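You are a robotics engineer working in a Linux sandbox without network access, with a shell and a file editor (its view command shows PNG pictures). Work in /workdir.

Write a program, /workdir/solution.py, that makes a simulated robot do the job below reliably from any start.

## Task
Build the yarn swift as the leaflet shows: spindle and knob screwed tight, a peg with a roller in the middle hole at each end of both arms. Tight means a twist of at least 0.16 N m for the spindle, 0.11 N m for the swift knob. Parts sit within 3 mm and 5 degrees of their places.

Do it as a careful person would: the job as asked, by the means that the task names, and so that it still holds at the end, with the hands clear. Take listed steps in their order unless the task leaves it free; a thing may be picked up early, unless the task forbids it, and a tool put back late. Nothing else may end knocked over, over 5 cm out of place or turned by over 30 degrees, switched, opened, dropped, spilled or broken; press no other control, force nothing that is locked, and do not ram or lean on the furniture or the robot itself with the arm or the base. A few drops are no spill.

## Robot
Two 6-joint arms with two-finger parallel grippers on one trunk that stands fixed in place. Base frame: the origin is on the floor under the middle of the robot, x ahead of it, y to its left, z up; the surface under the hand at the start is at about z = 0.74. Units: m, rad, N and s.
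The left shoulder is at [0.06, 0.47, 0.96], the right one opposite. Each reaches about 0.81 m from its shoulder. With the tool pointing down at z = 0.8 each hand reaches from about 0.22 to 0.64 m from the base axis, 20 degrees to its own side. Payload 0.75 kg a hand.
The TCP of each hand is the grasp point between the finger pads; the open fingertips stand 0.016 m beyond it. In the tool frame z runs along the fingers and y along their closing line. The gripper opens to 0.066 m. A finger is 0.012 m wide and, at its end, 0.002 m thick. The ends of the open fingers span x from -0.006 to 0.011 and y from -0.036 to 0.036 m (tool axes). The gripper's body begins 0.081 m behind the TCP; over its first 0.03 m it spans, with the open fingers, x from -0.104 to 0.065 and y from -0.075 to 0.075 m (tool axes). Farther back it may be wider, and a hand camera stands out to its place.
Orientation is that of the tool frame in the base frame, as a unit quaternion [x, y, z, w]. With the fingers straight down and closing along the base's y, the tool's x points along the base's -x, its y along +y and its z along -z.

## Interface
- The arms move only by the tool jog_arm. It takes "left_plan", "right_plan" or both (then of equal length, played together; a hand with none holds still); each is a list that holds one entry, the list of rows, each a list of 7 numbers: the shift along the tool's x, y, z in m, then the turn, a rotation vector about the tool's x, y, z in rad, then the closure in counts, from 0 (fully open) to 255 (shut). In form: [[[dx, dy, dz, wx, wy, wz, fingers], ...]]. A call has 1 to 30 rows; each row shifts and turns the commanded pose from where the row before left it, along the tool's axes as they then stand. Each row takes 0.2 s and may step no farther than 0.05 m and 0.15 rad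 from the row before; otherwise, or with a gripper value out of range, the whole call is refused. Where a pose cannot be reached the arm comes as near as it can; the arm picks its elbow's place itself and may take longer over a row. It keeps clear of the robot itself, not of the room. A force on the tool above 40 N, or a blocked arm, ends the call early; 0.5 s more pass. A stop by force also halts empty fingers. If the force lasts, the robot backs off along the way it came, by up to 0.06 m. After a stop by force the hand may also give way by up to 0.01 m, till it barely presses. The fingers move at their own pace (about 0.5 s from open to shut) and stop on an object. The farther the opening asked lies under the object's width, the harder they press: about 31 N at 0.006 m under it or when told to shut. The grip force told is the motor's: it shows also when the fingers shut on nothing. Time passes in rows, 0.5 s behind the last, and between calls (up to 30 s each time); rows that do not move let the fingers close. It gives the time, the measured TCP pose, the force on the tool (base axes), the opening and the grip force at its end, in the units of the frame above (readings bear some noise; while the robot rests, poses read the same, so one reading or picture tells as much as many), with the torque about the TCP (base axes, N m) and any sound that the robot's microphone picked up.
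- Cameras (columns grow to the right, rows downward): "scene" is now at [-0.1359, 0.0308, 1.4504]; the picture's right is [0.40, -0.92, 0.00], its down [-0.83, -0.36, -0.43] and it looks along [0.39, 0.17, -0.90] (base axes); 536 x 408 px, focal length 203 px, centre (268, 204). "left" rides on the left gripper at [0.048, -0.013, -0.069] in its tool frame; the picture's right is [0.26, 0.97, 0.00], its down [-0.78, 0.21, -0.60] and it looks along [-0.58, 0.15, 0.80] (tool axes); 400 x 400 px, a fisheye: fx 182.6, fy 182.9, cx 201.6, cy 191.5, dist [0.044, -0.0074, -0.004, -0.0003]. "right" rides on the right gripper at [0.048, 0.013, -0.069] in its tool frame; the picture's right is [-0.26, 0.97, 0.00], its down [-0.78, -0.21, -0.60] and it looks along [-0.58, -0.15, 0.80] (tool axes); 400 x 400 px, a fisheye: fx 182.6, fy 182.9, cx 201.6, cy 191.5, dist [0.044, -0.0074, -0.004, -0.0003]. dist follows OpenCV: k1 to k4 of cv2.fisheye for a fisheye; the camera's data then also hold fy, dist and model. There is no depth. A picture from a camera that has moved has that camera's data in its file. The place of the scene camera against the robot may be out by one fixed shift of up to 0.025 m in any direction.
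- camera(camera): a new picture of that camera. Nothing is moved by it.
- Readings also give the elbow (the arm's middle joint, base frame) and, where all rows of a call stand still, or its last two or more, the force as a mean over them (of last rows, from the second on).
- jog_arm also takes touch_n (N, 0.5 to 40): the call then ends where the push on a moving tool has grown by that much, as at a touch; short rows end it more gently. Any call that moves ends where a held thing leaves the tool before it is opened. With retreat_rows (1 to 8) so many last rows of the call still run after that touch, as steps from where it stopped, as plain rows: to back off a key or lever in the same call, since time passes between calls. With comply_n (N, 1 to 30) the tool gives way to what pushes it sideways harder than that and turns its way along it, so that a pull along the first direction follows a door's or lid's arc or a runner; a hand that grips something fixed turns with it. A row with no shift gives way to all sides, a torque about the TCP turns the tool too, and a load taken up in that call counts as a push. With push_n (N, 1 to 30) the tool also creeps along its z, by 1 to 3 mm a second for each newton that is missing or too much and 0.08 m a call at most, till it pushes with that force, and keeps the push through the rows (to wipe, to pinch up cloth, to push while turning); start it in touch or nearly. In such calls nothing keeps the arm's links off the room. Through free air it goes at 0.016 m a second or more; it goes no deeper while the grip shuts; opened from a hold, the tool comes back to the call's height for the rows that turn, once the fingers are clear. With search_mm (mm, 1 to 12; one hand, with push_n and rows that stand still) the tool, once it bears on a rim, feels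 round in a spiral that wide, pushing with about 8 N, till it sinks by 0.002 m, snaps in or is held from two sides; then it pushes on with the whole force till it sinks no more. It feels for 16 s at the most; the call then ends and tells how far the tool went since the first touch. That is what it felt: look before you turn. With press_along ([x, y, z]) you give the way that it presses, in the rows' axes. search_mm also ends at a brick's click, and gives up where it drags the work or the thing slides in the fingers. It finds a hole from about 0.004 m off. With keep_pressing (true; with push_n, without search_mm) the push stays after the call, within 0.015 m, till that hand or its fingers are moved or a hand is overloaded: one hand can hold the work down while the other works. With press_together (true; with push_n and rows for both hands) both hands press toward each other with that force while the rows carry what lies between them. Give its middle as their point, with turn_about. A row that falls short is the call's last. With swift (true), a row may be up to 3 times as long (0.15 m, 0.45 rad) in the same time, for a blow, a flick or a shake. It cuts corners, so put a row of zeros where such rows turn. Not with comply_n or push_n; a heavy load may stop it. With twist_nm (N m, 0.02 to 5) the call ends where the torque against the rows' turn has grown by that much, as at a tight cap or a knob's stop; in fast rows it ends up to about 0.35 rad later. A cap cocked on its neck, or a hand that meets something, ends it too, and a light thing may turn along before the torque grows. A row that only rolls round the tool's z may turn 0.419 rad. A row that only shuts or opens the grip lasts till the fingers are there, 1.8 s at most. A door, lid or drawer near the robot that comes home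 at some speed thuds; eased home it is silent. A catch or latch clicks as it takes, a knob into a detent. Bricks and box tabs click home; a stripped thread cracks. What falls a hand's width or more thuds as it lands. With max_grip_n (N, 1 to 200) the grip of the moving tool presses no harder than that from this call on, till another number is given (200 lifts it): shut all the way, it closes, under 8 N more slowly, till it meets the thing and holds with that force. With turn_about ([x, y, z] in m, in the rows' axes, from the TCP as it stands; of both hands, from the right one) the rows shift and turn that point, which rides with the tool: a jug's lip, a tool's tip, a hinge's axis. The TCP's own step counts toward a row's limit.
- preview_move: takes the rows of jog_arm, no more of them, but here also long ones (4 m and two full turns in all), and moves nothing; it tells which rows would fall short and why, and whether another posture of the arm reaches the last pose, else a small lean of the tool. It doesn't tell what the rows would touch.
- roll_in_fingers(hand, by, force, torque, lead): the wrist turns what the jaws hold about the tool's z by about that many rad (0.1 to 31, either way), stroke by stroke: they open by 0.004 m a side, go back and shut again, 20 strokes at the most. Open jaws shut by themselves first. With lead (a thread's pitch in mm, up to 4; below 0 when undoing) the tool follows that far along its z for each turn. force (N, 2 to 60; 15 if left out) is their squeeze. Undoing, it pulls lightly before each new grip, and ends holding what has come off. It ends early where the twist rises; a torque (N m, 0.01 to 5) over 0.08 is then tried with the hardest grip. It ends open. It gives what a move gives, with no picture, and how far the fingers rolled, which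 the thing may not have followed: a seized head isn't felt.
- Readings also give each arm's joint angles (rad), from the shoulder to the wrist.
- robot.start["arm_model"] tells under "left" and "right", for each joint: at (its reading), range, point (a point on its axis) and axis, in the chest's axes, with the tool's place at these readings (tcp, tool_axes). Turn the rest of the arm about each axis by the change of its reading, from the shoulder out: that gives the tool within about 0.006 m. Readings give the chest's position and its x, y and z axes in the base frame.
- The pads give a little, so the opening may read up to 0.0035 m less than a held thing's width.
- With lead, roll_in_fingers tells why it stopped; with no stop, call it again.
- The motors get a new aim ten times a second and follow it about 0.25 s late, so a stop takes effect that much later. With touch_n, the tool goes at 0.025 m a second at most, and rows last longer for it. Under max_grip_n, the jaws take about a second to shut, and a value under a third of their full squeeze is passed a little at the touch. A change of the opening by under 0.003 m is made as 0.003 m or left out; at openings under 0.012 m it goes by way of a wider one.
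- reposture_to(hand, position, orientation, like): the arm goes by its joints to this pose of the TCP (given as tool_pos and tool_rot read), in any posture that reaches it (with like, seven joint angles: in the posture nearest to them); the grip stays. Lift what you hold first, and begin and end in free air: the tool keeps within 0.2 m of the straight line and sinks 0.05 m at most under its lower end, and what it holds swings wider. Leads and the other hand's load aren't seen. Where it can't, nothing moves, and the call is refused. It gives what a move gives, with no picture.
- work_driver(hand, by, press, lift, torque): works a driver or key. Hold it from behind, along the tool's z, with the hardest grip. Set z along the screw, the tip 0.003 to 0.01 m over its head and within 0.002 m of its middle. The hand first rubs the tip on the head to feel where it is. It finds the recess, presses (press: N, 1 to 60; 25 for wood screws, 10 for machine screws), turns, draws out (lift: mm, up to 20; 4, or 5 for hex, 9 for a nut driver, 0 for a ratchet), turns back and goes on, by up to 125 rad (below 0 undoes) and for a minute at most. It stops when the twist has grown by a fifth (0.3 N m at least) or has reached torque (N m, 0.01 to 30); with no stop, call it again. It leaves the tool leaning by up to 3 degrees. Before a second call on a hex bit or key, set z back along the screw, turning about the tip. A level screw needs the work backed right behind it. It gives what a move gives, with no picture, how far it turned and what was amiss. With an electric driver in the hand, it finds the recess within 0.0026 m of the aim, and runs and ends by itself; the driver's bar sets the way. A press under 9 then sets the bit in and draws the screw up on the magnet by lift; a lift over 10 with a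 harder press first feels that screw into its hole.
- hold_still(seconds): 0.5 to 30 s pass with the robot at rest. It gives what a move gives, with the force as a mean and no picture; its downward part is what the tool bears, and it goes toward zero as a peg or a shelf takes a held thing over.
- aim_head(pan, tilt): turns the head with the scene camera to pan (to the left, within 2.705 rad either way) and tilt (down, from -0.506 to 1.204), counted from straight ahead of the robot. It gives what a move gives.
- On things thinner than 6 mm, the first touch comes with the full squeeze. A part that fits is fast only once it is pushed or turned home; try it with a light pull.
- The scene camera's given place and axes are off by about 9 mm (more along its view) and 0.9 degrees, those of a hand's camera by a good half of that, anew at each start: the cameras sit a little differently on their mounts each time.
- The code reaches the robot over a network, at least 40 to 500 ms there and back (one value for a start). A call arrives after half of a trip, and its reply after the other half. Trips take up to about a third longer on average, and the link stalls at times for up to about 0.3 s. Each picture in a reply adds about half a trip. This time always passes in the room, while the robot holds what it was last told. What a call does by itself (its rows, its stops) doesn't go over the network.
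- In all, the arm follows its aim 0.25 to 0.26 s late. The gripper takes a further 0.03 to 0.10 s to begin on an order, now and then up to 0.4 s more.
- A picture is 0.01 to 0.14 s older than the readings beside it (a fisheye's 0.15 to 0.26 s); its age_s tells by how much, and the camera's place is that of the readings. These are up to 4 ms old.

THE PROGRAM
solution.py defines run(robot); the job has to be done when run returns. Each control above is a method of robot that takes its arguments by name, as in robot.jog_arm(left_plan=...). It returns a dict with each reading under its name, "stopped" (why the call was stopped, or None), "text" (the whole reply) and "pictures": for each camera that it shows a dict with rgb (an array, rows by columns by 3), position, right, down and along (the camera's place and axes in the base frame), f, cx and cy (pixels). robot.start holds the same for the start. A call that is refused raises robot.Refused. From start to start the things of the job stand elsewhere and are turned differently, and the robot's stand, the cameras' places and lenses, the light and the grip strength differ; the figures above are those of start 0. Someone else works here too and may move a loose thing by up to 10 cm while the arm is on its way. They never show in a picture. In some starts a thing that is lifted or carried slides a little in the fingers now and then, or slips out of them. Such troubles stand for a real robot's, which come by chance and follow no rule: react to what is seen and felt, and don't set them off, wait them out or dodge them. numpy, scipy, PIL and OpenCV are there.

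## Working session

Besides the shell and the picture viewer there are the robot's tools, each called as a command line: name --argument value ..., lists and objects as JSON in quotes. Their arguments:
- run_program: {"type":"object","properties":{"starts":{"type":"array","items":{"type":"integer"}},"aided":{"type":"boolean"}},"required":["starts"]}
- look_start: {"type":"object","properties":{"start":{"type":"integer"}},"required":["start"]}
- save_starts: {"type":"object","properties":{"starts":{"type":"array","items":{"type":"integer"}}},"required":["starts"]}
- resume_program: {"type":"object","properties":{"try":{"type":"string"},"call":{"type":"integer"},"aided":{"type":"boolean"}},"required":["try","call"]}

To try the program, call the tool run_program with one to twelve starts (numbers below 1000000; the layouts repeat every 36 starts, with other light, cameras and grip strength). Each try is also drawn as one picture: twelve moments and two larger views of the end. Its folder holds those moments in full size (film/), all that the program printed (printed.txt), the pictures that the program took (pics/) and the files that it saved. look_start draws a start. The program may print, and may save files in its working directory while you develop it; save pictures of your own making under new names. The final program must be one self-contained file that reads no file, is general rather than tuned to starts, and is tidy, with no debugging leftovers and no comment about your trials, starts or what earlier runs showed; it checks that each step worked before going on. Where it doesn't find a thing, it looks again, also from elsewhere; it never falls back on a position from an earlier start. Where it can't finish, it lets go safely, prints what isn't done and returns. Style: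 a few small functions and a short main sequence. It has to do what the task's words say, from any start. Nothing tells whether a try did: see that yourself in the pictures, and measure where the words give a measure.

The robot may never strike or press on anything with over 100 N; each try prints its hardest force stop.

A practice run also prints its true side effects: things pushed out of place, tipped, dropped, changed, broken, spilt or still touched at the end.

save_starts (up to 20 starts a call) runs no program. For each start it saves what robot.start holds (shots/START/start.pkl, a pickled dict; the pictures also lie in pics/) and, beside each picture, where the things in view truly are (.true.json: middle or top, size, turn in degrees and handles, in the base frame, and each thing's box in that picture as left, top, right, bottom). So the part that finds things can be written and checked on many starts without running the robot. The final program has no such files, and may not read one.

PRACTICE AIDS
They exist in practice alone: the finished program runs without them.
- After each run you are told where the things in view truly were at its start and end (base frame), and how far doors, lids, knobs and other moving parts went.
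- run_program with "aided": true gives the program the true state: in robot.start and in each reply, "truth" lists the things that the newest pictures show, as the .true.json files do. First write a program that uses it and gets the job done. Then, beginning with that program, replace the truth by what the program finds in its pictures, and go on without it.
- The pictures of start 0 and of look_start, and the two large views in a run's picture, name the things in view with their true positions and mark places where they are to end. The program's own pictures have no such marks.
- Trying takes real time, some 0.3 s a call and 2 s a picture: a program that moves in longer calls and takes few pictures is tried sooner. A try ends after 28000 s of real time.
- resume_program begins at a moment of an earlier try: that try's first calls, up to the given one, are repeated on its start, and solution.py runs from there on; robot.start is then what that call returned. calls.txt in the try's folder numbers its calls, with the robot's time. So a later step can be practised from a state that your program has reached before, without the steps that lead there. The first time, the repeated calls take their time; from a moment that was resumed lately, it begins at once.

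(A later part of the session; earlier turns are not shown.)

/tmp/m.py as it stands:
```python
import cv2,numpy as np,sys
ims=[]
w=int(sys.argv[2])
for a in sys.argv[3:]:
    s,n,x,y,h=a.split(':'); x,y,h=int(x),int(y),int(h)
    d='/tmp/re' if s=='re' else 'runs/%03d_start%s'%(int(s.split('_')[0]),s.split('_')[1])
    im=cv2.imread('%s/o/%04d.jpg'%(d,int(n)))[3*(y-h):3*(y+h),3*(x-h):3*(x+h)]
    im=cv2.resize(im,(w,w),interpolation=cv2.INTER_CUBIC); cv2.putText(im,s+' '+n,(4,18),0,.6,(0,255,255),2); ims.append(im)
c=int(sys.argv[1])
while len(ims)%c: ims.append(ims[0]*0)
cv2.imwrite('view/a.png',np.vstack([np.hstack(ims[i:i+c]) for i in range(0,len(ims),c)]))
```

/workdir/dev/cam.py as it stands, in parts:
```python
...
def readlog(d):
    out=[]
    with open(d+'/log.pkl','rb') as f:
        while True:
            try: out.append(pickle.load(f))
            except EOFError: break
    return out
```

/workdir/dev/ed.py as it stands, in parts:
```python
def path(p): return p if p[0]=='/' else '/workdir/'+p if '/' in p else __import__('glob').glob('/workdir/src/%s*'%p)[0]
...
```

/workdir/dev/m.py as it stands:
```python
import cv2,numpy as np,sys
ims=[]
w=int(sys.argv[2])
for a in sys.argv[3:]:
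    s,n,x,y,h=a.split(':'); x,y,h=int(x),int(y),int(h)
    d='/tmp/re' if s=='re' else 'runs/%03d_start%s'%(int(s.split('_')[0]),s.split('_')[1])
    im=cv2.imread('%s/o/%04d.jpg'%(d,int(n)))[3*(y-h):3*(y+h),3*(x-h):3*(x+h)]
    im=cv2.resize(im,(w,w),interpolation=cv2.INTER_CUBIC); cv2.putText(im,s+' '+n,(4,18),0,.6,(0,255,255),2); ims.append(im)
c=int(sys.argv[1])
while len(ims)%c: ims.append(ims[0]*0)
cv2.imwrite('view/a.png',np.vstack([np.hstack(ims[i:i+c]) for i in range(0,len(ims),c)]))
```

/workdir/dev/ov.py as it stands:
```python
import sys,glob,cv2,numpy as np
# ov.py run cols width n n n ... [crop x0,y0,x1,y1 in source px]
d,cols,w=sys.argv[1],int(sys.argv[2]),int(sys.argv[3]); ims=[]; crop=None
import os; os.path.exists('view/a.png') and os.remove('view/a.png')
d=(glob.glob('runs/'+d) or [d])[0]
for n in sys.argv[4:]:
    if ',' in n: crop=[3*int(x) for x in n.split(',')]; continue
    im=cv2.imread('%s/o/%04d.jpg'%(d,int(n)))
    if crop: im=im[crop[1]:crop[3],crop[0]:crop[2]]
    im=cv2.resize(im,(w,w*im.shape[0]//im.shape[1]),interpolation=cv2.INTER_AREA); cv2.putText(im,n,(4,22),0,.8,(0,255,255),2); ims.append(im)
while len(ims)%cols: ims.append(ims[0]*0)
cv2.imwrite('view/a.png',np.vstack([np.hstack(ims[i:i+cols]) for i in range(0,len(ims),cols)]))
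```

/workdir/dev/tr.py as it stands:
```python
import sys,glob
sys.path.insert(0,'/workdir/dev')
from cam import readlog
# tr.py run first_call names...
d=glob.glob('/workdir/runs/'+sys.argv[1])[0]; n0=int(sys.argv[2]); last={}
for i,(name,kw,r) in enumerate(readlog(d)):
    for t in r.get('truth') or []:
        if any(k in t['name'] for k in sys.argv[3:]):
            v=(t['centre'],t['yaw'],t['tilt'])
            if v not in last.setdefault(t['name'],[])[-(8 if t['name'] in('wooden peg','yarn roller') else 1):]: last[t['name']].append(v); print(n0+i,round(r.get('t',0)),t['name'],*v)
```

```bash
cd /workdir && rm -rf runs/03[1-5]_*/c; W=170 dev/l 36 123 570 640 | grep -v CHECK; echo; W=170 dev/l 36 124 490 600 | grep -v CHECK
```

```text
[573 886] PLACED pale arm [-0.3 0.3 0.8 -0.3 -0.9 0. ]
[573 886] route red arm 0.452 stop 0 left pitch -10.0
[580 899] at grasp [-0.6 0.1 10. ]
[581 900] at grasp [-1.3 -0.2 3.9]
[582 900] at grasp [-1.9 -0.2 -1.9]
[583 902] GRIP red arm 27.4
[588 913] TROUBLE the red arm is not where it was thought to be
[592 919] TROUBLE the red arm is not where it was thought to be
[596 924] TROUBLE the red arm is not where it was thought to be
[601 940] LINE UP [2.8 0.3 38.8] [0.5 -0.4 -0.4]
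[603 942] LINE UP [2.5 -1.5 12.4] [-0. -0.4 -0.3]
[604 943] sink 0 3.983 [-1. 0.9 -0. 0.2 0. -0.3] [0. -0.2 0.1]
[605 944] sink 0 -0.036 [-1.1 0.7 -0. 0. 0.1 -0. ] [-3.3 0.3 3.3]
[610 949] PLACED red arm [-0.8 0.8 0. 0. 0.1 0.1]
[610 949] route red arm 0.279 stop 0 left pitch 10.0
[617 959] at grasp [-0.7 1.1 10.1]
[618 960] at grasp [-0.6 0.8 4.2]
[619 961] at grasp [-1.3 -0.4 -0.3]
[620 962] GRIP red arm 27.4
[625 974] LINE UP [1.5 1.6 75.8] [1.4 0.3 0.2]
[627 977] LINE UP [0.5 0.9 52.5] [0.3 0. -0.2]
[629 980] LINE UP [0.6 1.8 46.8] [-0.1 -0.3 -0. ]
[631 982] LINE UP [-0.1 1. 45.9] [-0.1 -0.1 -0. ]
[633 985] LINE UP [-0.6 -0.4 46.3] [0.3 0.1 0.2]
[634 987] sink 0 38.209 [-0.8 -0.3 0.1 0.3 0. 0. ] [0.6 -0.4 0.8]
[635 989] sink 0 29.776 [-0.8 -0.2 0. 0.1 0.1 -0. ] [0.1 -0.4 0.5]
[636 990] sink 0 21.558 [-0.5 0.6 0. -0.1 -0. -0. ] [0.7 -0.7 0.8]
[637 991] sink 0 14.547 [-0.2 -0.2 0. -0.1 -0.1 -0.2] [-0.8 0.5 0.7]
[638 992] sink 0 6.918 [0.4 -0.1 -0. -0.1 -0.1 -0.1] [0.5 -0.3 1.3]
[639 994] sink 0 0.794 [0.7 -0.2 -0. -0.1 -0.1 -0.1] [-0.6 -1. 0.7]

[495 808] at grasp [0.1 -0.2 9.6]
[496 809] at grasp [-0.2 -0. 4. ]
[497 810] at grasp [-0.6 -0.4 -0.9]
[498 812] GRIP red arm 27.3
[502 820] LINE UP [-1.1 0.9 76.4] [-0.1 0.4 -0.2]
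[504 823] LINE UP [0.8 0.1 54.6] [-0.3 -0. 0. ]
[506 825] LINE UP [-0.4 0.1 46.6] [0.1 -0. 0. ]
[507 827] sink 0 37.617 [0.1 0.3 -0. 0.3 0.1 -0.2] [0.8 -0.6 0.8]
[508 829] sink 0 29.69 [0.4 0.2 0. 0. -0.1 -0.2] [-0.2 0.2 0.3]
[509 830] sink 0 20.332 [-0.5 0.9 -0. 0.3 0.4 0.2] [0. -0.3 0.2]
[510 832] sink 0 17.523 [-0.6 0.8 -0. 0.2 0.2 0.3] [-3.7 3. 9.4]
[511 837] sink 1 11.426 [-1.6 2.1 -0.1 0.9 0.7 -0. ] [-0.9 1.2 1.1]
[512 839] sink 0 6.104 [-0.1 -0.8 -0. 0. 0.2 0. ] [-0.4 -0.2 5.8]
[513 840] sink 0 6.097 [0.1 -1.1 -0. -0. 0.1 0. ] [-2.3 1.2 9.2]
[514 846] sink 2 5.925 [-0. -0.8 -0. 0.2 0.2 0. ] [-0.6 0.1 8.3]
[515 851] sink 3 5.845 [-0. -1. -0. 0.3 0.3 -0.1] [1.2 -1.5 10.1]
[515 851] RETRY red arm
[517 854] LINE UP [2.8 0.1 71.1] [9.9 6.2 0.1]
[519 858] LINE UP [-1.7 1.6 54.8] [-0.4 0.1 -0.1]
[521 861] LINE UP [-0.3 0.5 47. ] [-0.4 -0.2 0. ]
[522 864] sink 0 38.819 [-0.5 1.4 0. -0.1 -0.1 -0. ] [0.6 -0.2 0.8]
[523 865] sink 0 30.739 [0.2 0.9 0. 0. -0. 0. ] [-0.1 0.3 0.2]
[524 866] sink 0 21.349 [0.3 -0.1 0. -0.1 -0.1 -0. ] [1. 0.1 0.4]
[525 868] sink 0 17.835 [0.9 -1.1 0. -0.5 -0.5 0.1] [0.2 -0.2 7.5]
[526 870] sink 0 16.521 [1.1 -1.5 0. -0.7 -0.6 -0. ] [-0.2 0.1 8.2]
[527 875] sink 1 7.829 [-3.3 2. -0. 0.9 1. -0.1] [-0.7 -0.3 0.1]
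[528 877] sink 0 6.769 [-1.1 -0.4 -0. -0. 0.3 0.4] [-4.7 3.2 16.2]
[529 882] sink 2 6.898 [-1.5 -0.1 -0. 0.3 0.3 0.2] [-4.8 2.7 7.7]
[530 888] sink 3 6.895 [-1.4 -0.2 -0. 0.2 0.2 0.2] [-2.1 2.5 7.4]
[530 888] RETRY red arm
[532 891] LINE UP [-1.6 -0.1 65.9] [6.1 3.4 -0.4]
[534 894] LINE UP [-2.6 -0.9 55. ] [-1.1 -0.3 -0.1]
[536 897] LINE UP [0.4 0.3 47.5] [-0.4 -0.1 -0.1]
[537 900] sink 0 38.217 [0.6 1. 0. 0.1 0.1 0.1] [-0.1 0.1 0.6]
[538 901] sink 0 31.158 [1. 1.2 0. 0.2 -0.1 0.3] [-1.7 2.4 5.3]
[539 903] sink 0 28.226 [1.3 -0.3 -0. -0.4 -0.4 -0.3] [-0.5 0.4 7.8]
[540 908] sink 1 16.329 [-3.8 4.6 0. 1.3 1.1 -0.2] [-0.7 0.8 -2.5]
[541 910] sink 0 11.77 [-1.9 0.5 -0. -0.1 0.1 -0.1] [-2.4 1.6 9.2]
[542 911] sink 0 11.06 [-1.3 -0. -0. -0.3 0.1 0. ] [-7.9 6.8 13.6]
[543 917] sink 2 10.188 [-2.4 0.2 0. 0.3 0.4 -0.2] [-2.9 2.8 5.6]
[544 922] sink 3 8.988 [-2.2 0.2 0. 0.3 0.4 -0.3] [-1.6 0.8 5.1]
[544 922] RETRY red arm
[546 926] LINE UP [0.2 -1.2 71. ] [9.9 7. -2.2]
[548 929] TROUBLE the red arm is not where it was thought to be
[552 935] TROUBLE the red arm is not where it was thought to be
[556 941] TROUBLE the red arm is not where it was thought to be
[560 950] LINE UP [-0.7 -1.5 35.5] [-0.2 -0. -0.1]
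[562 953] LINE UP [-1.9 0.4 12.3] [0.4 0. -0.2]
[563 955] sink 0 3.682 [0.9 1. -0. -0.1 -0.1 0.1] [1.6 -0.7 0.7]
[564 956] sink 0 0.806 [0.3 1.2 -0. -0.1 -0.1 0.2] [1.6 0. 0.7]
[568 960] PLACED red arm [0.5 0.6 0. 0. 0. 0.4]
[568 960] route red arm 0.313 stop 0 left pitch 0.0
[575 971] at grasp [-1.9 0.5 9.6]
[576 972] at grasp [-1.7 0.7 2.3]
[577 973] at grasp [-0.2 -0.1 0.8]
[578 974] GRIP red arm 27.3
[582 980] LINE UP [-0.1 -1.6 74.9] [0.8 -0.2 0.3]
[584 983] LINE UP [-0.3 -1.1 52.6] [-0.2 0.2 -0.2]
[586 986] LINE UP [0.1 -0.7 47.3] [-0.1 0. 0.2]
[588 989] LINE UP [1.1 0.9 47.3] [-0.1 -0.1 0.2]
[590 992] LINE UP [-1.1 0.9 46.3] [0.1 0.2 -0.2]
[592 995] LINE UP [-1.4 -0.4 45.3] [0.3 0.3 0. ]
[594 998] LINE UP [0.7 0.8 46.7] [-0.1 -0. 0.2]
[595 1000] sink 0 37.738 [0.7 0.2 0. -0.2 -0.1 0.1] [0.5 -0.1 0.4]
[596 1002] sink 0 28.18 [0.6 0.7 -0. 0.1 0.1 -0. ] [-1.2 0.2 0.3]
[597 1003] sink 0 19.365 [0.9 0.1 0. -0.1 0.1 0. ] [1.2 -1. -0.2]
[598 1004] sink 0 8.999 [0.4 0.3 -0. 0.1 0.1 0.2] [0.5 -0.1 1.7]
[599 1006] sink 0 -0.284 [0.9 -0.2 -0. 0.1 -0. 0.1] [-0.1 -0.1 1.4]
```

```bash
cd /workdir && grep -E "^\[(58[3-9]|59[0-9]) " runs/036_start123/log.txt | grep -E "SEEN" | cut -c1-220; ls runs/036_start123/o | sed -n '/0580/,/0600/p' | tr '\n' ' '; ls runs/036_start123/o | awk '$1>"0580"&&$1<"0602"' | tr '\n' ' '; ls runs/036_start124/o | awk '$1>"0498"&&$1<"0562"' | tr '\n' ' ';python3 dev/ov.py 036_start123 2 750 586 588 592 601
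```

```text
[585 904] SEEN red:237/0.76
[588 913] SEEN base:282/0.38 pale:634/0.96 red:124/0.17 washer:50/1.00 roller:105/0.92 roller:29/0.92 roller:62/0.85
[588 913] SEEN base:282/0.36 pale:636/0.97 red:125/0.19 washer:50/1.00 roller:105/0.92 roller:28/0.93 roller:61/0.81
[588 913] SEEN base:284/0.37 pale:636/0.97 red:125/0.19 washer:50/1.00 roller:104/0.91 roller:26/0.93 roller:58/0.78
[588 913] NOT SEEN red arm 124.941 [0.0, 0.0, 0.0]
[592 919] SEEN base:185/0.33 pale:348/0.91 red:112/0.14 washer:49/1.00 roller:104/0.96 roller:36/0.86 roller:64/0.77
[592 919] SEEN base:185/0.34 pale:344/0.90 red:113/0.16 washer:50/1.00 roller:103/0.96 roller:37/0.88 roller:67/0.71
[592 919] SEEN base:183/0.34 pale:357/0.91 red:114/0.15 washer:50/1.00 roller:103/0.96 roller:37/0.89 roller:69/0.73
[592 919] NOT SEEN red arm 113.636 [0.0, 0.0, 0.0]
[596 924] SEEN base:181/0.35 pale:504/0.87 red:118/0.18 washer:47/1.00 roller:102/0.95 roller:37/0.86 roller:65/0.71
[596 924] SEEN base:177/0.36 pale:326/0.96 red:117/0.20 washer:47/1.00 roller:102/0.95 roller:37/0.86 roller:65/0.71
[596 924] SEEN base:178/0.36 pale:386/0.80 red:118/0.20 washer:47/1.00 roller:102/0.95 roller:37/0.86 roller:65/0.71
[596 924] NOT SEEN red arm 117.982 [0.0, 0.0, 0.0]
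0585.jpg 0588.jpg 0592.jpg 0596.jpg 0601.jpg 0500.jpg 0502.jpg 0504.jpg 0506.jpg 0517.jpg 0519.jpg 0521.jpg 0532.jpg 0534.jpg 0536.jpg 0546.jpg 0548.jpg 0552.jpg 0556.jpg 0560.jpg [ WARN:0@0.010] global loadsave.cpp:275 findDecoder imread_('runs/036_start123/o/0586.jpg'): can't open/read file: check file path/integrity
Traceback (most recent call last):
  File "/workdir/dev/ov.py", line 10, in <module>
    im=cv2.resize(im,(w,w*im.shape[0]//im.shape[1]),interpolation=cv2.INTER_AREA); cv2.putText(im,n,(4,22),0,.8,(0,255,255),2); ims.append(im)
                          ^^^^^^^^
AttributeError: 'NoneType' object has no attribute 'shape'
```

```bash
cd /workdir && python3 dev/ov.py 036_start123 2 750 585 588 592 601
```

```text
(no output)
```

View /workdir/view/a.png

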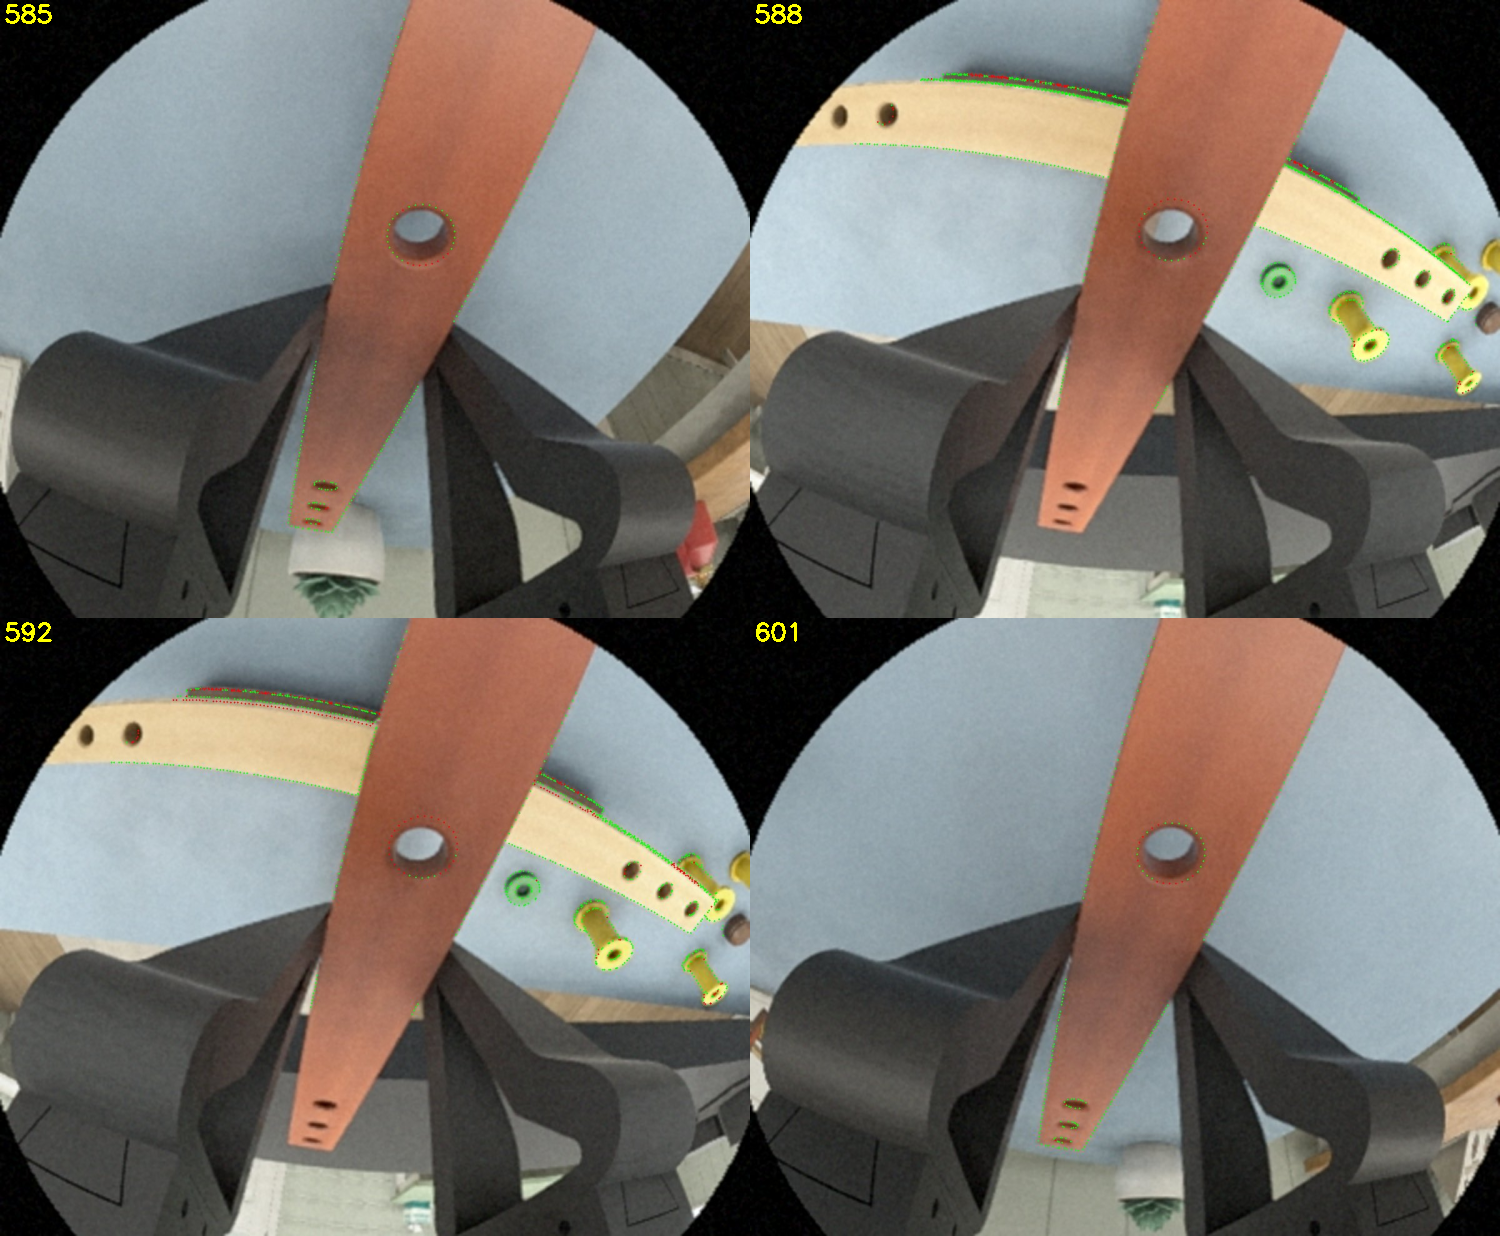

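```bash
cd /workdir && for s in 120 123 124 125 128 129 130 131; do n=$(grep "GRIP red" runs/036_start$s/log.txt | head -1 | sed 's/\[\([0-9]*\) .*/\1/'); echo -n "36_$s:$((n+2)):224:124:32 "; done > /tmp/args; cat /tmp/args; python3 dev/m.py 4 380 $(cat /tmp/args)
```

```text
36_120:506:224:124:32 36_123:585:224:124:32 36_124:500:224:124:32 36_125:595:224:124:32 36_128:528:224:124:32 36_129:538:224:124:32 36_130:599:224:124:32 36_131:463:224:124:32 
```

View /workdir/view/a.png

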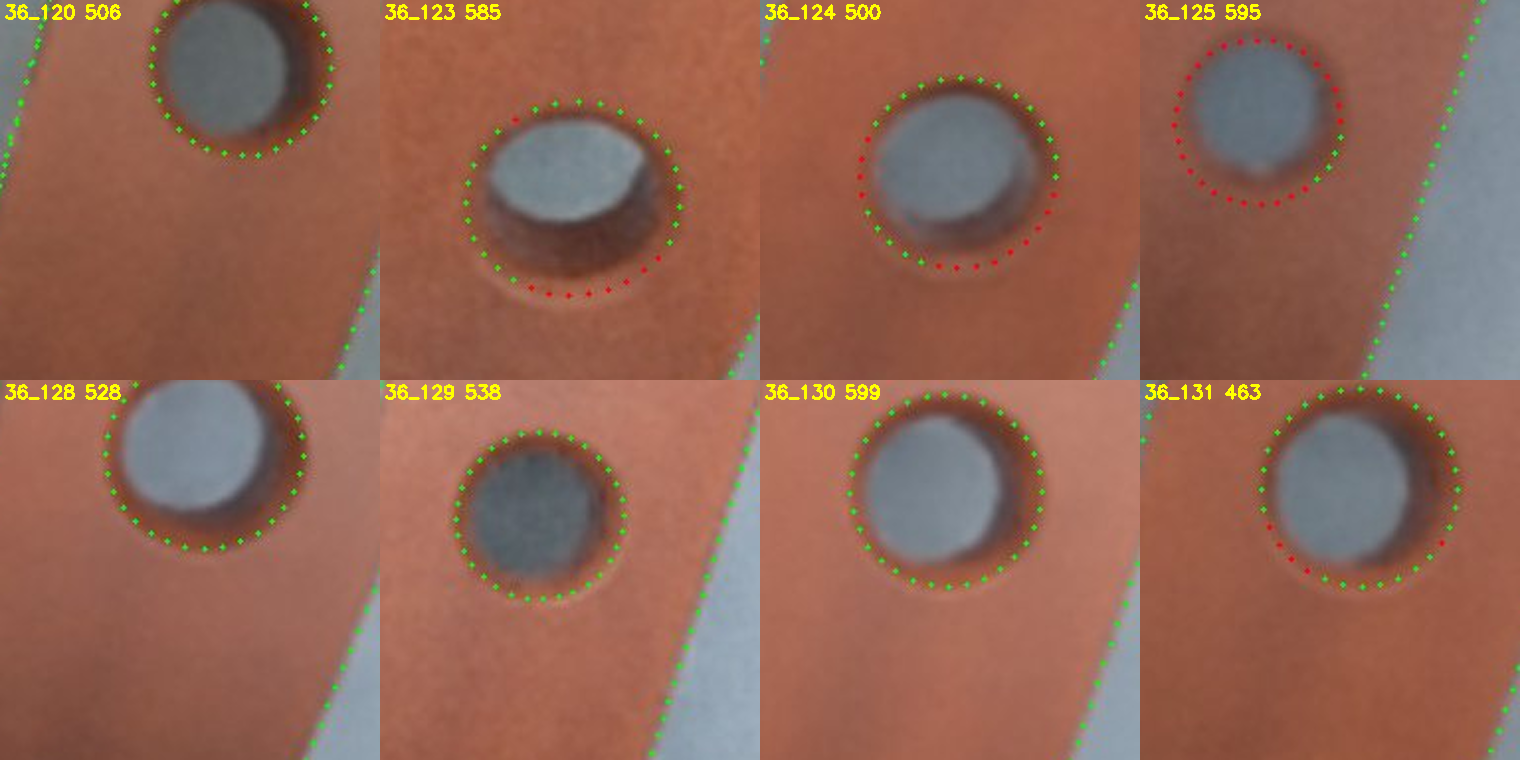

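```bash
cd /workdir && f(){ W=110 dev/l 36 $1 $2 $3 | grep -v "CHECK\|at grasp" | awk '/LINE UP/{l=$0;next}{if(l)print l;l="";print}' | sed 's/^\[\([0-9]*\) [0-9]*\]/\1/'; echo; }; f 120 464 494; f 120 510 540; f 128 472 515; f 123 88 132; f 125 610 675
```

```text
469 LINE UP [0.3 0.2 46.8] [-0.2 -0.1 0.1]
470 sink 0 38.362 [0.5 -0.1 0. -0.1 0.1 0.2] [0.6 -0.9 -1.5]
471 sink 0 30.346 [-0.4 0.8 0. -0. 0.1 0.1] [0.1 0.1 1.2]
472 sink 0 26.79 [1.4 0.2 -0. -0.1 -0.4 0.1] [-0.5 0.3 6.8]
473 sink 0 22.583 [1.3 -0.7 0. -0.2 -0.4 0.1] [-1.1 0.5 6.1]
474 sink 0 20.671 [1.3 -1.2 0. -0.3 -0.5 0.1] [-2.3 2.3 11.9]
475 sink 1 20.647 [0.1 -0.7 0. 0. 0.2 0. ] [-0.7 0.2 3.7]
476 sink 2 19.958 [-0.1 -0.2 -0. 0.4 0.2 -0.1] [-1.6 0.5 3.6]
477 sink 3 18.789 [-0.2 -0.2 -0. 0.3 0.6 0.3] [-1. 0.2 2.3]
477 RETRY pale arm
479 SHIFTED pale arm 416.159 [0.0, 0.0, 0.49]
483 LINE UP [0.3 0.1 46.7] [-0.1 0. -0. ]
484 sink 0 38.062 [-0.4 0.6 0. 0.1 0.1 0.3] [0.2 -1.1 0.7]
485 sink 0 29.458 [-0.6 0.1 -0. 0.1 0.3 0.4] [0.7 -0.7 0.9]
486 sink 0 21.745 [0.1 -1.1 -0. -0.1 0.3 0.5] [-0.1 -1.4 0.4]
487 sink 0 12.806 [0.2 -1.1 -0. -0.2 0.2 0.3] [0.2 0.1 0.6]
488 sink 0 4.262 [-0.3 -1. -0. -0.2 0.1 0.3] [-0.2 -1.2 0.8]
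489 sink 0 0.951 [0.2 -0.9 -0. -0.3 0.1 0.2] [-0.6 0.1 4.7]
494 PLACED pale arm [-0.1 -0.3 1.1 0.1 -0.3 -0.3]
494 route red arm 0.134 stop 0 left pitch 10.0

514 LINE UP [-0.2 -0.7 46.3] [-0.1 0.2 0.3]
515 sink 0 37.686 [-0.2 1.2 -0. 0.2 0.1 -0.3] [0.3 -1. 0.7]
516 sink 0 27.924 [-0.8 0.8 -0. 0.1 0.4 -0.1] [-0.3 -0.1 0.8]
517 sink 0 18.771 [-0. 0.8 -0. 0.2 0.2 -0.1] [0.8 -0.1 1.4]
518 sink 0 10.564 [-0.6 -0.4 -0. 0.1 0.3 -0. ] [1.4 -1.1 0.1]
519 sink 0 7.022 [0.4 -0.7 -0. -0.1 0.1 0. ] [0.7 -0.4 7.6]
520 sink 0 6.653 [1.1 -1.1 0. -0.3 -0.3 -0.3] [2. -0.3 12.4]
521 sink 1 6.645 [0.7 -0.7 -0. -0.1 0.2 -0.1] [-0.9 0.3 7.7]
522 sink 2 6.844 [0.3 -0.7 -0. -0.1 0.2 -0.3] [0.5 -1.3 7.3]
523 sink 3 6.737 [0.3 -0.7 -0. -0. 0.1 -0.1] [-0.5 0.4 6.5]
523 RETRY red arm
529 LINE UP [0.3 0.6 45.4] [-0.2 -0.2 -0. ]
530 sink 0 36.402 [0. 0.2 0. -0.1 -0. 0.1] [-0.2 0.6 -0.2]
531 sink 0 26.68 [0.2 0.1 0. -0.1 -0. 0.2] [0.1 -0.4 -0.4]
532 sink 0 18.63 [1.1 0. 0. 0. -0.2 0.1] [0.3 -1. 0.9]
533 sink 0 9.517 [1. -0.5 0. -0.1 -0.2 0.1] [1.9 -0.9 1.2]
534 sink 0 1.197 [1.1 -0.8 0. -0.1 -0.2 0.1] [1.2 -0.6 0.9]
539 PLACED red arm [0. 0.3 1.7 -0.3 0.8 -0. ]
539 route top washer 7.036 stop 0 left pitch -10.0

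476 LINE UP [-0.8 0.1 46.2] [-0. -0.1 0.1]
477 sink 0 35.529 [0.6 -0.1 -0. 0. -0. 0. ] [0.2 0.6 0.4]
478 sink 0 28.656 [1.6 -0.9 -0. 0.1 -0. 0.1] [-0.4 -1.5 5.9]
479 sink 0 25.628 [1.6 -2.1 0. -0.1 -0.1 0.1] [-1.5 0.5 7.7]
480 sink 0 18.194 [1. -1.7 0. -0.1 0. 0. ] [-0.7 -0.8 7.8]
481 sink 0 17.842 [1.7 -2.2 0. -0.2 -0.2 0.4] [-1.3 1. 13.1]
482 sink 1 17.373 [0.1 -0.9 0. 0.2 0.3 0.3] [-2.5 2.8 6.3]
483 sink 2 17.16 [0.3 -1. -0. 0.2 0.1 0.1] [-0.1 0.6 8.3]
484 sink 3 16.94 [0.6 -1. -0. 0.1 0.1 0.1] [-1. 0.8 8.5]
484 RETRY pale arm
490 LINE UP [-0.1 0.5 44.8] [0.2 0.1 -0.2]
491 sink 0 40.365 [0.9 -0.5 -0. -0.1 -0.3 -0.1] [-0.4 -0.6 8. ]
492 sink 0 37.737 [0.9 -1.2 -0. -0.3 -0.4 0.1] [-2.2 0.8 8.2]
493 sink 1 32.893 [-1.2 -0. 0. 0.3 0.5 -0.2] [-0.1 -0.1 5.8]
494 sink 0 24.607 [-0.9 -1.2 0. 0. 0.1 0.1] [-0.1 -0.8 0.1]
495 sink 0 18.51 [-0.4 -1.7 0. -0.1 0. 0.1] [-0.3 0.4 7. ]
496 sink 0 18.304 [0.8 -2.7 -0. -0.4 -0.4 0.1] [-3.5 1.7 14.4]
497 sink 2 18.33 [-1. -1.1 0. 0. 0. -0.1] [-0.9 1.4 6.1]
498 sink 3 18.509 [-0.1 -1.8 -0. 0.1 -0.1 -0. ] [0.2 -1.9 10.7]
498 RETRY pale arm
500 SHIFTED pale arm 208.682 [0.0, 0.44, 0.39]
504 LINE UP [0.6 -0.1 47.1] [-0.3 -0.1 0.2]
505 sink 0 36.441 [-1.7 1.6 -0. 0.4 0.6 0.1] [-2.1 2.8 -1. ]
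506 sink 0 29.239 [1.2 0. -0. -0. 0.1 0.3] [0. 0.8 1.7]
507 sink 0 20.945 [1.5 -0.2 0. 0.1 -0. 0. ] [0.3 -0.4 0.4]
508 sink 0 13.164 [1.9 -0.3 0. 0.2 0. 0.3] [0.4 0.2 1. ]
509 sink 0 5.337 [1.5 -0.2 -0. -0. 0.1 0.2] [0.3 -0.4 0.2]
510 sink 0 1.55 [1.5 -0.4 -0. -0. 0.1 0.3] [0.2 2. 4.7]
511 sink 0 1.55 [1.5 -0.4 -0. -0. 0.1 0.3] [0.2 0.4 5.2]
515 PLACED pale arm [-0.4 -0.6 1.9 0.2 -0.1 0.1]
515 route red arm 0.3 stop 0 left pitch 0.0

92 LINE UP [-0.4 0.2 24.1] [-0.1 0.3 -0.3]
93 sink 0 12.806 [-0.7 2.8 0. 0.3 0.2 -0. ] [-0.4 0.6 0.4]
94 sink 0 8.087 [0. 2.1 0. 0.1 0.1 0.3] [-6.2 8.2 10.5]
95 sink 0 6.06 [0. 1.7 0. 0.3 0.2 0.3] [-12. 10.6 19.4]
96 sink 1 5.93 [0. 1.5 0.1 0.3 0.5 0.2] [-3.2 4.5 12.9]
97 sink 2 5.832 [0. 1.2 0.1 0.4 0.5 0.2] [-4. 3.7 11. ]
98 sink 3 5.459 [0.1 0.7 0. 0.4 0.2 -0. ] [-3.9 2.3 11.1]
98 RETRY cross foot
104 LINE UP [-0.5 -0.5 22.4] [0.1 -0.1 -0.2]
105 sink 0 17.116 [-0.2 -0.6 -0. -0.1 -0.2 -0.3] [-2.7 0.6 6.6]
106 sink 0 15.514 [-0.4 -0.7 -0. -0.3 -0.3 -0.1] [-5.1 3.7 12.3]
107 sink 1 8.169 [-2.3 5.3 0.1 1. 0.7 -0.3] [-0.4 1.3 -1.7]
108 sink 0 6.442 [0.1 2. -0. 0.1 -0.1 0.3] [-7.1 7.8 13.1]
109 sink 2 6.218 [0.1 2.1 0. 0.3 0.1 -0.1] [-1.2 1.9 9.6]
110 sink 3 6.119 [0.3 1.5 0. 0.3 0.1 0.3] [-2.2 3.1 6.6]
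110 RETRY cross foot
120 LINE UP [-0.3 0.3 23.4] [0. 0.1 -0. ]
121 sink 0 16.399 [0.3 0.6 -0. -0.1 -0.1 -0.1] [0.4 -1.2 1.1]
122 sink 0 8.549 [0.7 0.4 -0. -0. -0. -0.1] [-0.8 0.8 1.7]
123 sink 0 6.661 [1.5 -0.3 -0. -0.4 -0.3 0.2] [-1.6 2.2 9. ]
124 sink 1 5.911 [0.7 0.6 0. 0.3 0.3 0.1] [0.2 0.8 4.5]
125 sink 2 5.536 [0.7 0.9 -0. 0.2 -0.1 -0.2] [0.4 -0.2 7.1]
126 sink 3 0.249 [-2.2 4.1 0.1 0.8 0.7 0. ] [-0.9 1.2 -0.4]
131 PLACED cross foot [-0.9 -0.2 -0.8 0.1 -1. -0.4]
132 STEP fit_spindle real 370
132 route spindle 6.168 stop 46 right pitch 90.0

610 LINE UP [202.4 417.7 40.3] [3.4 -1.4 116.8]
620 sink 0 64.032 [207.2 254.4 0.4 2.7 -2.8 105.1] [0. -0.2 -0.9]
621 sink 1 64.032 [207.2 254.4 0.4 2.7 -2.8 105.1] [0.1 -0.3 -0.1]
622 sink 2 52.943 [206.2 251.8 0.4 3.5 -2.5 104.8] [1.3 -0.3 -2.3]
630 sink 0 56.706 [188.5 153.1 0.4 2.2 -3.9 91.1] [-3.6 1.4 -0.6]
631 sink 3 55.497 [186.4 147.2 0.3 1.7 -2.4 90.3] [-3.4 1.9 -0.8]
631 RETRY red arm
633 TROUBLE the red arm is not where it was thought to be
640 LINE UP [56.7 1.2 42. ] [-4.9 -0.6 3.9]
642 SHIFTED red arm 297.882 [0.0, 0.58]
642 LINE UP [54.3 -4.7 40.8] [-4.3 1. 3.6]
644 SHIFTED red arm 280.72 [0.0, 0.58]
650 LINE UP [42.6 -5.8 45.4] [-3.3 -4.1 1.6]
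652 sink 0 41.351 [38.2 -9.4 0.3 -2.7 -3.4 1.7] [5.6 -3.8 -1.7]
653 sink 0 36.775 [39.3 -9.7 0.3 -3.2 -3.5 1.8] [4.3 -3.6 -1.7]
654 sink 0 33.401 [38.4 -10.7 0.3 -3.1 -3.8 1.7] [4.2 -3.1 -2.1]
655 sink 0 29.087 [38.4 -12.2 0.3 -3. -3.8 1.7] [5.1 -3.7 0.5]
656 sink 0 25.298 [38.3 -11.7 0.3 -3. -3.7 1.7] [6.3 -2.7 -0.7]
657 sink 0 21.085 [39.2 -12.4 0.3 -3. -3.7 1.6] [6.3 -3.7 0.2]
658 sink 0 17.957 [37.7 -11.9 0.3 -2.9 -3.7 1.5] [2.5 -2.4 -1. ]
659 sink 0 14.361 [38.4 -12.2 0.3 -3. -3.7 1.5] [5.1 -2.7 -2.4]
660 sink 0 10.061 [39. -12.5 0.3 -3.1 -3.7 1.5] [5.3 -2.5 -1.1]
661 sink 0 6.31 [39.1 -13.5 0.3 -3. -3.8 1.4] [6.5 -3.6 -0.6]
662 sink 0 4.928 [38.7 -14.1 0.3 -3. -3.7 1.3] [6.7 -4.4 -0.6]
663 sink 1 6.574 [33.1 -16.1 0.2 -2.7 -2.8 0.6] [-3.5 3.3 1.9]
664 sink 2 6.91 [34. -14.9 0.2 -2.6 -2.5 0.5] [1.2 0.2 -0.4]
665 sink 3 6.383 [34. -14.4 0.2 -2.5 -2.7 0.7] [1.5 0.3 1.4]
665 RETRY red arm
667 TROUBLE the red arm is not where it was thought to be
671 TROUBLE the red arm is not where it was thought to be
674 CALL jog_arm {} stopped in row 17 (left hand): the force on the tool passed its limit at 42 N (the 
674 TROUBLE stopped in row 17 (left hand): the force on the tool passed its limit at 42 N (the readings
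674 FAILED too much trouble
```

```bash
cd /workdir && W=260 dev/l 36 125 585 612 'SEEN\|SPOT' | cut -c1-260; cat > /tmp/j.py <<'E'
import sys,glob; sys.path.insert(0,'/workdir/dev')
from cam import readlog
import numpy as np
np.set_printoptions(precision=2,suppress=True,linewidth=200)
L=readlog(glob.glob('/workdir/runs/'+sys.argv[1])[0]); a,b=int(sys.argv[2]),int(sys.argv[3]); h=sys.argv[4] if len(sys.argv)>4 else 'left'
for i in range(a,b+1):
    n,kw,r=L[i]
    if n!='camera': print(i,n,[len(v[0]) for k,v in kw.items() if k.endswith('plan')],np.array(r[h+'_joint angles'])[[0,1,3,4,5,6]],np.array(r[h+'_tool_pos']),r['stopped'], [l for l in r['text'].split('\n') if 'short' in l or 'reach' in l])
E
python3 /tmp/j.py 036_start125 593 606
```

```text
[587 1054] approach [2.5 -2.7 1.9 0.2 0.1 0. ]
[588 1057] approach [-0.5 -0.9 -1.5 -0.2 0.3 -0. ]
[590 1059] at grasp [1. -0.2 11.2]
[591 1060] at grasp [0. -0.8 4.7]
[592 1061] at grasp [-1.6 -1. -1.6]
[593 1062] GRIP red arm 27.3
[596 1068] CALL jog_arm {} None left hand out of reach, approached as far as the arm can: row 11 (row 11: the arm is stretched; short by 0.009 m and 0.035 rad)
[598 1070] LINE UP [208.4 412.9 39.7] [1.3 -0.5 117. ]
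[599 1071] CALL jog_arm {} None left hand out of reach, approached as far as the arm can: row 1 (row 1: the arm is stretched; short by 0.011 m and 0.035 rad)
[599 1071] approach [200.6 428.5 -5.3 1.3 -0.5 117.1]
[600 1071] LINE UP [208.4 413. 39.6] [1.3 -0.5 117. ]
[601 1073] CALL jog_arm {} None left hand out of reach, approached as far as the arm can: row 1 (row 1: the arm is stretched; short by 0.039 m and 0.105 rad)
[601 1073] approach [198.5 430.3 -1.8 2.2 -0.6 116.9]
[602 1073] LINE UP [205.9 414.6 34.8] [2.2 -0.6 116.9]
[603 1075] CALL jog_arm {} None left hand out of reach, approached as far as the arm can: row 1 (row 1: the arm is stretched; short by 0.046 m and 0.087 rad)
[603 1075] approach [198. 430.3 -2.6 2.5 -0.5 116.8]
[604 1075] LINE UP [205.1 414.6 34. ] [2.5 -0.5 116.8]
[605 1076] CALL jog_arm {} None left hand out of reach, approached as far as the arm can: row 1 (row 1: the arm is stretched; short by 0.044 m and 0.087 rad)
[605 1076] approach [197.7 432.1 0.1 2.8 -0.9 116.8]
[606 1076] LINE UP [204.6 416.6 36.5] [2.8 -0.9 116.8]
[607 1078] CALL jog_arm {} None left hand out of reach, approached as far as the arm can: row 1 (row 1: the arm is stretched; short by 0.042 m and 0.087 rad)
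[607 1078] approach [196.7 431.9 0.4 3. -0.8 116.7]
[608 1078] LINE UP [203.4 416.3 36.7] [3. -0.8 116.7]
[609 1080] CALL jog_arm {} None left hand out of reach, approached as far as the arm can: row 1 (row 1: the arm is stretched; short by 0.042 m and 0.087 rad)
[609 1080] approach [195.7 433.2 4.3 3.4 -1.3 116.8]
[610 1080] LINE UP [202.4 417.7 40.3] [3.4 -1.4 116.8]
[611 1081] CALL jog_arm {} None left hand out of reach, approached as far as the arm can: row 1 (row 1: the arm is stretched; short by 0.045 m and 0.087 rad)
[611 1081] approach [195.7 433.2 6.1 3.4 -1.4 116.7]
[612 1084] CALL jog_arm {} None left hand out of reach, approached as far as the arm can: row 10 (row 10: joint 6 at its end (1 is at the shoulder); short by 0.005 m and 0.035 rad)
593 jog_arm [1] [-0.53  0.94  1.1   0.13  0.99  2.09] [0.56 0.74 0.76] None []
594 jog_arm [8] [-0.53  0.89  1.09  0.12  1.06  2.1 ] [0.56 0.74 0.79] None []
596 jog_arm [30] [-0.22  1.18  0.21  0.08  1.72  1.74] [0.65 0.58 0.87] None ['left hand out of reach, approached as far as the arm can: row 11 (row 11: the arm is stretched; short by 0.009 m and 0.035 rad)']
597 jog_arm [1] [-0.22  1.19  0.21  0.08  1.72  1.74] [0.65 0.58 0.87] None []
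599 jog_arm [8] [-0.22  1.18  0.22  0.08  1.72  1.74] [0.65 0.58 0.87] None ['left hand out of reach, approached as far as the arm can: row 1 (row 1: the arm is stretched; short by 0.011 m and 0.035 rad)']
601 jog_arm [8] [-0.22  1.2   0.21  0.07  1.73  1.74] [0.65 0.59 0.87] None ['left hand out of reach, approached as far as the arm can: row 1 (row 1: the arm is stretched; short by 0.039 m and 0.105 rad)']
603 jog_arm [8] [-0.22  1.2   0.21  0.07  1.73  1.74] [0.65 0.59 0.86] None ['left hand out of reach, approached as far as the arm can: row 1 (row 1: the arm is stretched; short by 0.046 m and 0.087 rad)']
605 jog_arm [8] [-0.22  1.19  0.21  0.06  1.73  1.74] [0.65 0.59 0.87] None ['left hand out of reach, approached as far as the arm can: row 1 (row 1: the arm is stretched; short by 0.044 m and 0.087 rad)']
```

```bash
cd /workdir && W=150 dev/l 36 128 1205 1250 | grep -v "CHECK\|at grasp" | sed 's/^\[\([0-9]*\) [0-9]*\]/\1/'; ls runs/036_start128/o | awk '$1>"1215"&&$1<"1250"' | tr '\n' ' '; python3 dev/tr.py 036_start128 0 roller peg | tail -9
```

```text
1214 GRIP yarn roller 30.3
1225 SHIFTED yarn roller 94.497 [0.0, 0.35, 0.41]
1225 LINE UP [-2.2 -0.3 98.5] [-5. 12.2 -0.1]
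1227 LINE UP [4.3 3.8 73.1] [-2.9 1.6 0. ]
1229 LINE UP [1.1 0.3 73.2] [-1.2 0.3 -0.1]
1231 LINE UP [-0. -0.4 72.8] [-0.4 -0. 0.2]
1232 sink 0 64.795 [1.1 0.2 0. -0.1 0. 0.2] [-0.1 1. 1.8]
1233 sink 0 59.819 [2.3 1. -0.1 0.3 -0.2 0.1] [1. 0.7 3.2]
1234 sink 0 54.443 [2.5 0.1 -0.1 0.5 -0.7 -0. ] [0.8 1. 4.1]
1235 sink 0 51.216 [1.8 1.6 -0.1 0.8 -0.3 -0. ] [0.7 1.7 4.2]
1236 sink 0 46.934 [1.7 1.2 -0.1 0.7 -0.3 -0.2] [0.4 1.7 4.6]
1237 sink 0 44.997 [3.2 1.6 -0.2 0.8 -0.6 -0.1] [0.4 0.8 5.8]
1241 TROUBLE the yarn roller is not where it was thought to be
1241 MISSING ['yarn roller']
1246 MISSING ['yarn roller']
1248 MISSING ['yarn roller']
1216.jpg 1219.jpg 1221.jpg 1223.jpg 1225.jpg 1227.jpg 1229.jpg 1231.jpg 1241.jpg 1246.jpg 1248.jpg 1238 1989 yarn roller [0.319, 0.016, 0.898] 127.0 23
1239 1990 wooden peg [0.32, 0.02, 0.851] -11.0 4
1239 1990 yarn roller [0.525, 0.243, 0.849] 74.0 0
1239 1990 wooden peg [0.312, 0.237, 0.851] -143.0 5
1239 1990 yarn roller [0.532, 0.031, 0.849] -6.0 0
1239 1990 wooden peg [0.525, 0.243, 0.851] 147.0 1
1239 1990 yarn roller [0.312, 0.237, 0.85] 54.0 3
1239 1990 wooden peg [0.532, 0.031, 0.851] 49.0 2
1239 1990 yarn roller [0.326, 0.023, 0.911] 123.0 23
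```

```bash
cd /workdir && W=150 dev/l 36 128 1190 1225 'SPOT' | grep -v "CHECK" | sed 's/^\[\([0-9]*\) [0-9]*\]/\1/' | tail -22 | cut -c1-170; python3 dev/ov.py 036_start128 3 500 130,70,290,230 1210 1216 1219 1225 1231 1241
```

```text
1202 SEEN foot:109/0.72 pale:257/0.93 red:108/1.00 knob:85/0.72 peg:10/0.80 roller:28/0.85 roller:126/0.61
1202 TURNED 2.001
1202 route yarn roller 0.566 stop 0 right pitch 10.0
1207 SEEN block:53/0.97 roller:116/0.98
1208 approach [-2.1 0.3 3.2 0.2 -0.7 -0.1]
1209 approach [1. 0.7 0.5 0. -0.1 0.1]
1210 SEEN block:57/0.99 roller:163/0.88
1211 at grasp [0.2 0.7 8.9]
1212 at grasp [-1. 0.2 2.9]
1213 at grasp [-1.8 -0.4 -0.8]
1214 GRIP yarn roller 30.3
1216 SEEN block:23/0.97 roller:163/0.81
1219 SEEN foot:143/0.87 base:90/0.19 pale:261/0.98 red:266/0.62 knob:52/0.65 block:14/0.96 peg:17/0.83 roller:94/0.89 roller:131/0.61
1219 SEEN foot:143/0.87 base:90/0.19 pale:261/0.98 red:268/0.62 knob:53/0.68 block:14/0.96 peg:20/0.80 roller:83/0.95 roller:129/0.65
1219 SEEN foot:139/0.87 base:91/0.19 pale:262/0.99 red:274/0.63 knob:52/0.59 block:14/0.96 peg:17/0.79 roller:86/0.90 roller:129/0.64
1221 SEEN foot:129/0.90 base:97/0.09 pale:159/0.93 red:283/0.66 knob:60/0.65 block:73/0.70 peg:15/0.73 roller:80/0.80 peg:10/0.91 roller:162/0.
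1223 SEEN foot:155/0.76 pale:200/0.86 red:184/0.16 knob:13/0.52 roller:35/0.75 peg:11/0.53 roller:137/0.27
1225 SEEN foot:139/0.86 base:94/0.17 pale:274/0.91 red:285/0.60 knob:54/0.42 block:20/0.94 peg:20/0.84 roller:86/0.89 roller:138/0.32
1225 SEEN foot:139/0.86 base:98/0.18 pale:272/0.91 red:289/0.61 knob:55/0.45 block:20/0.93 peg:20/0.82 roller:89/0.88 roller:109/0.48
1225 SEEN foot:139/0.86 base:98/0.18 pale:272/0.91 red:285/0.60 knob:55/0.40 block:20/0.94 peg:20/0.83 roller:88/0.89 roller:94/0.63
1225 SHIFTED yarn roller 94.497 [0.0, 0.35, 0.41]
1225 LINE UP [-2.2 -0.3 98.5] [-5. 12.2 -0.1]
```

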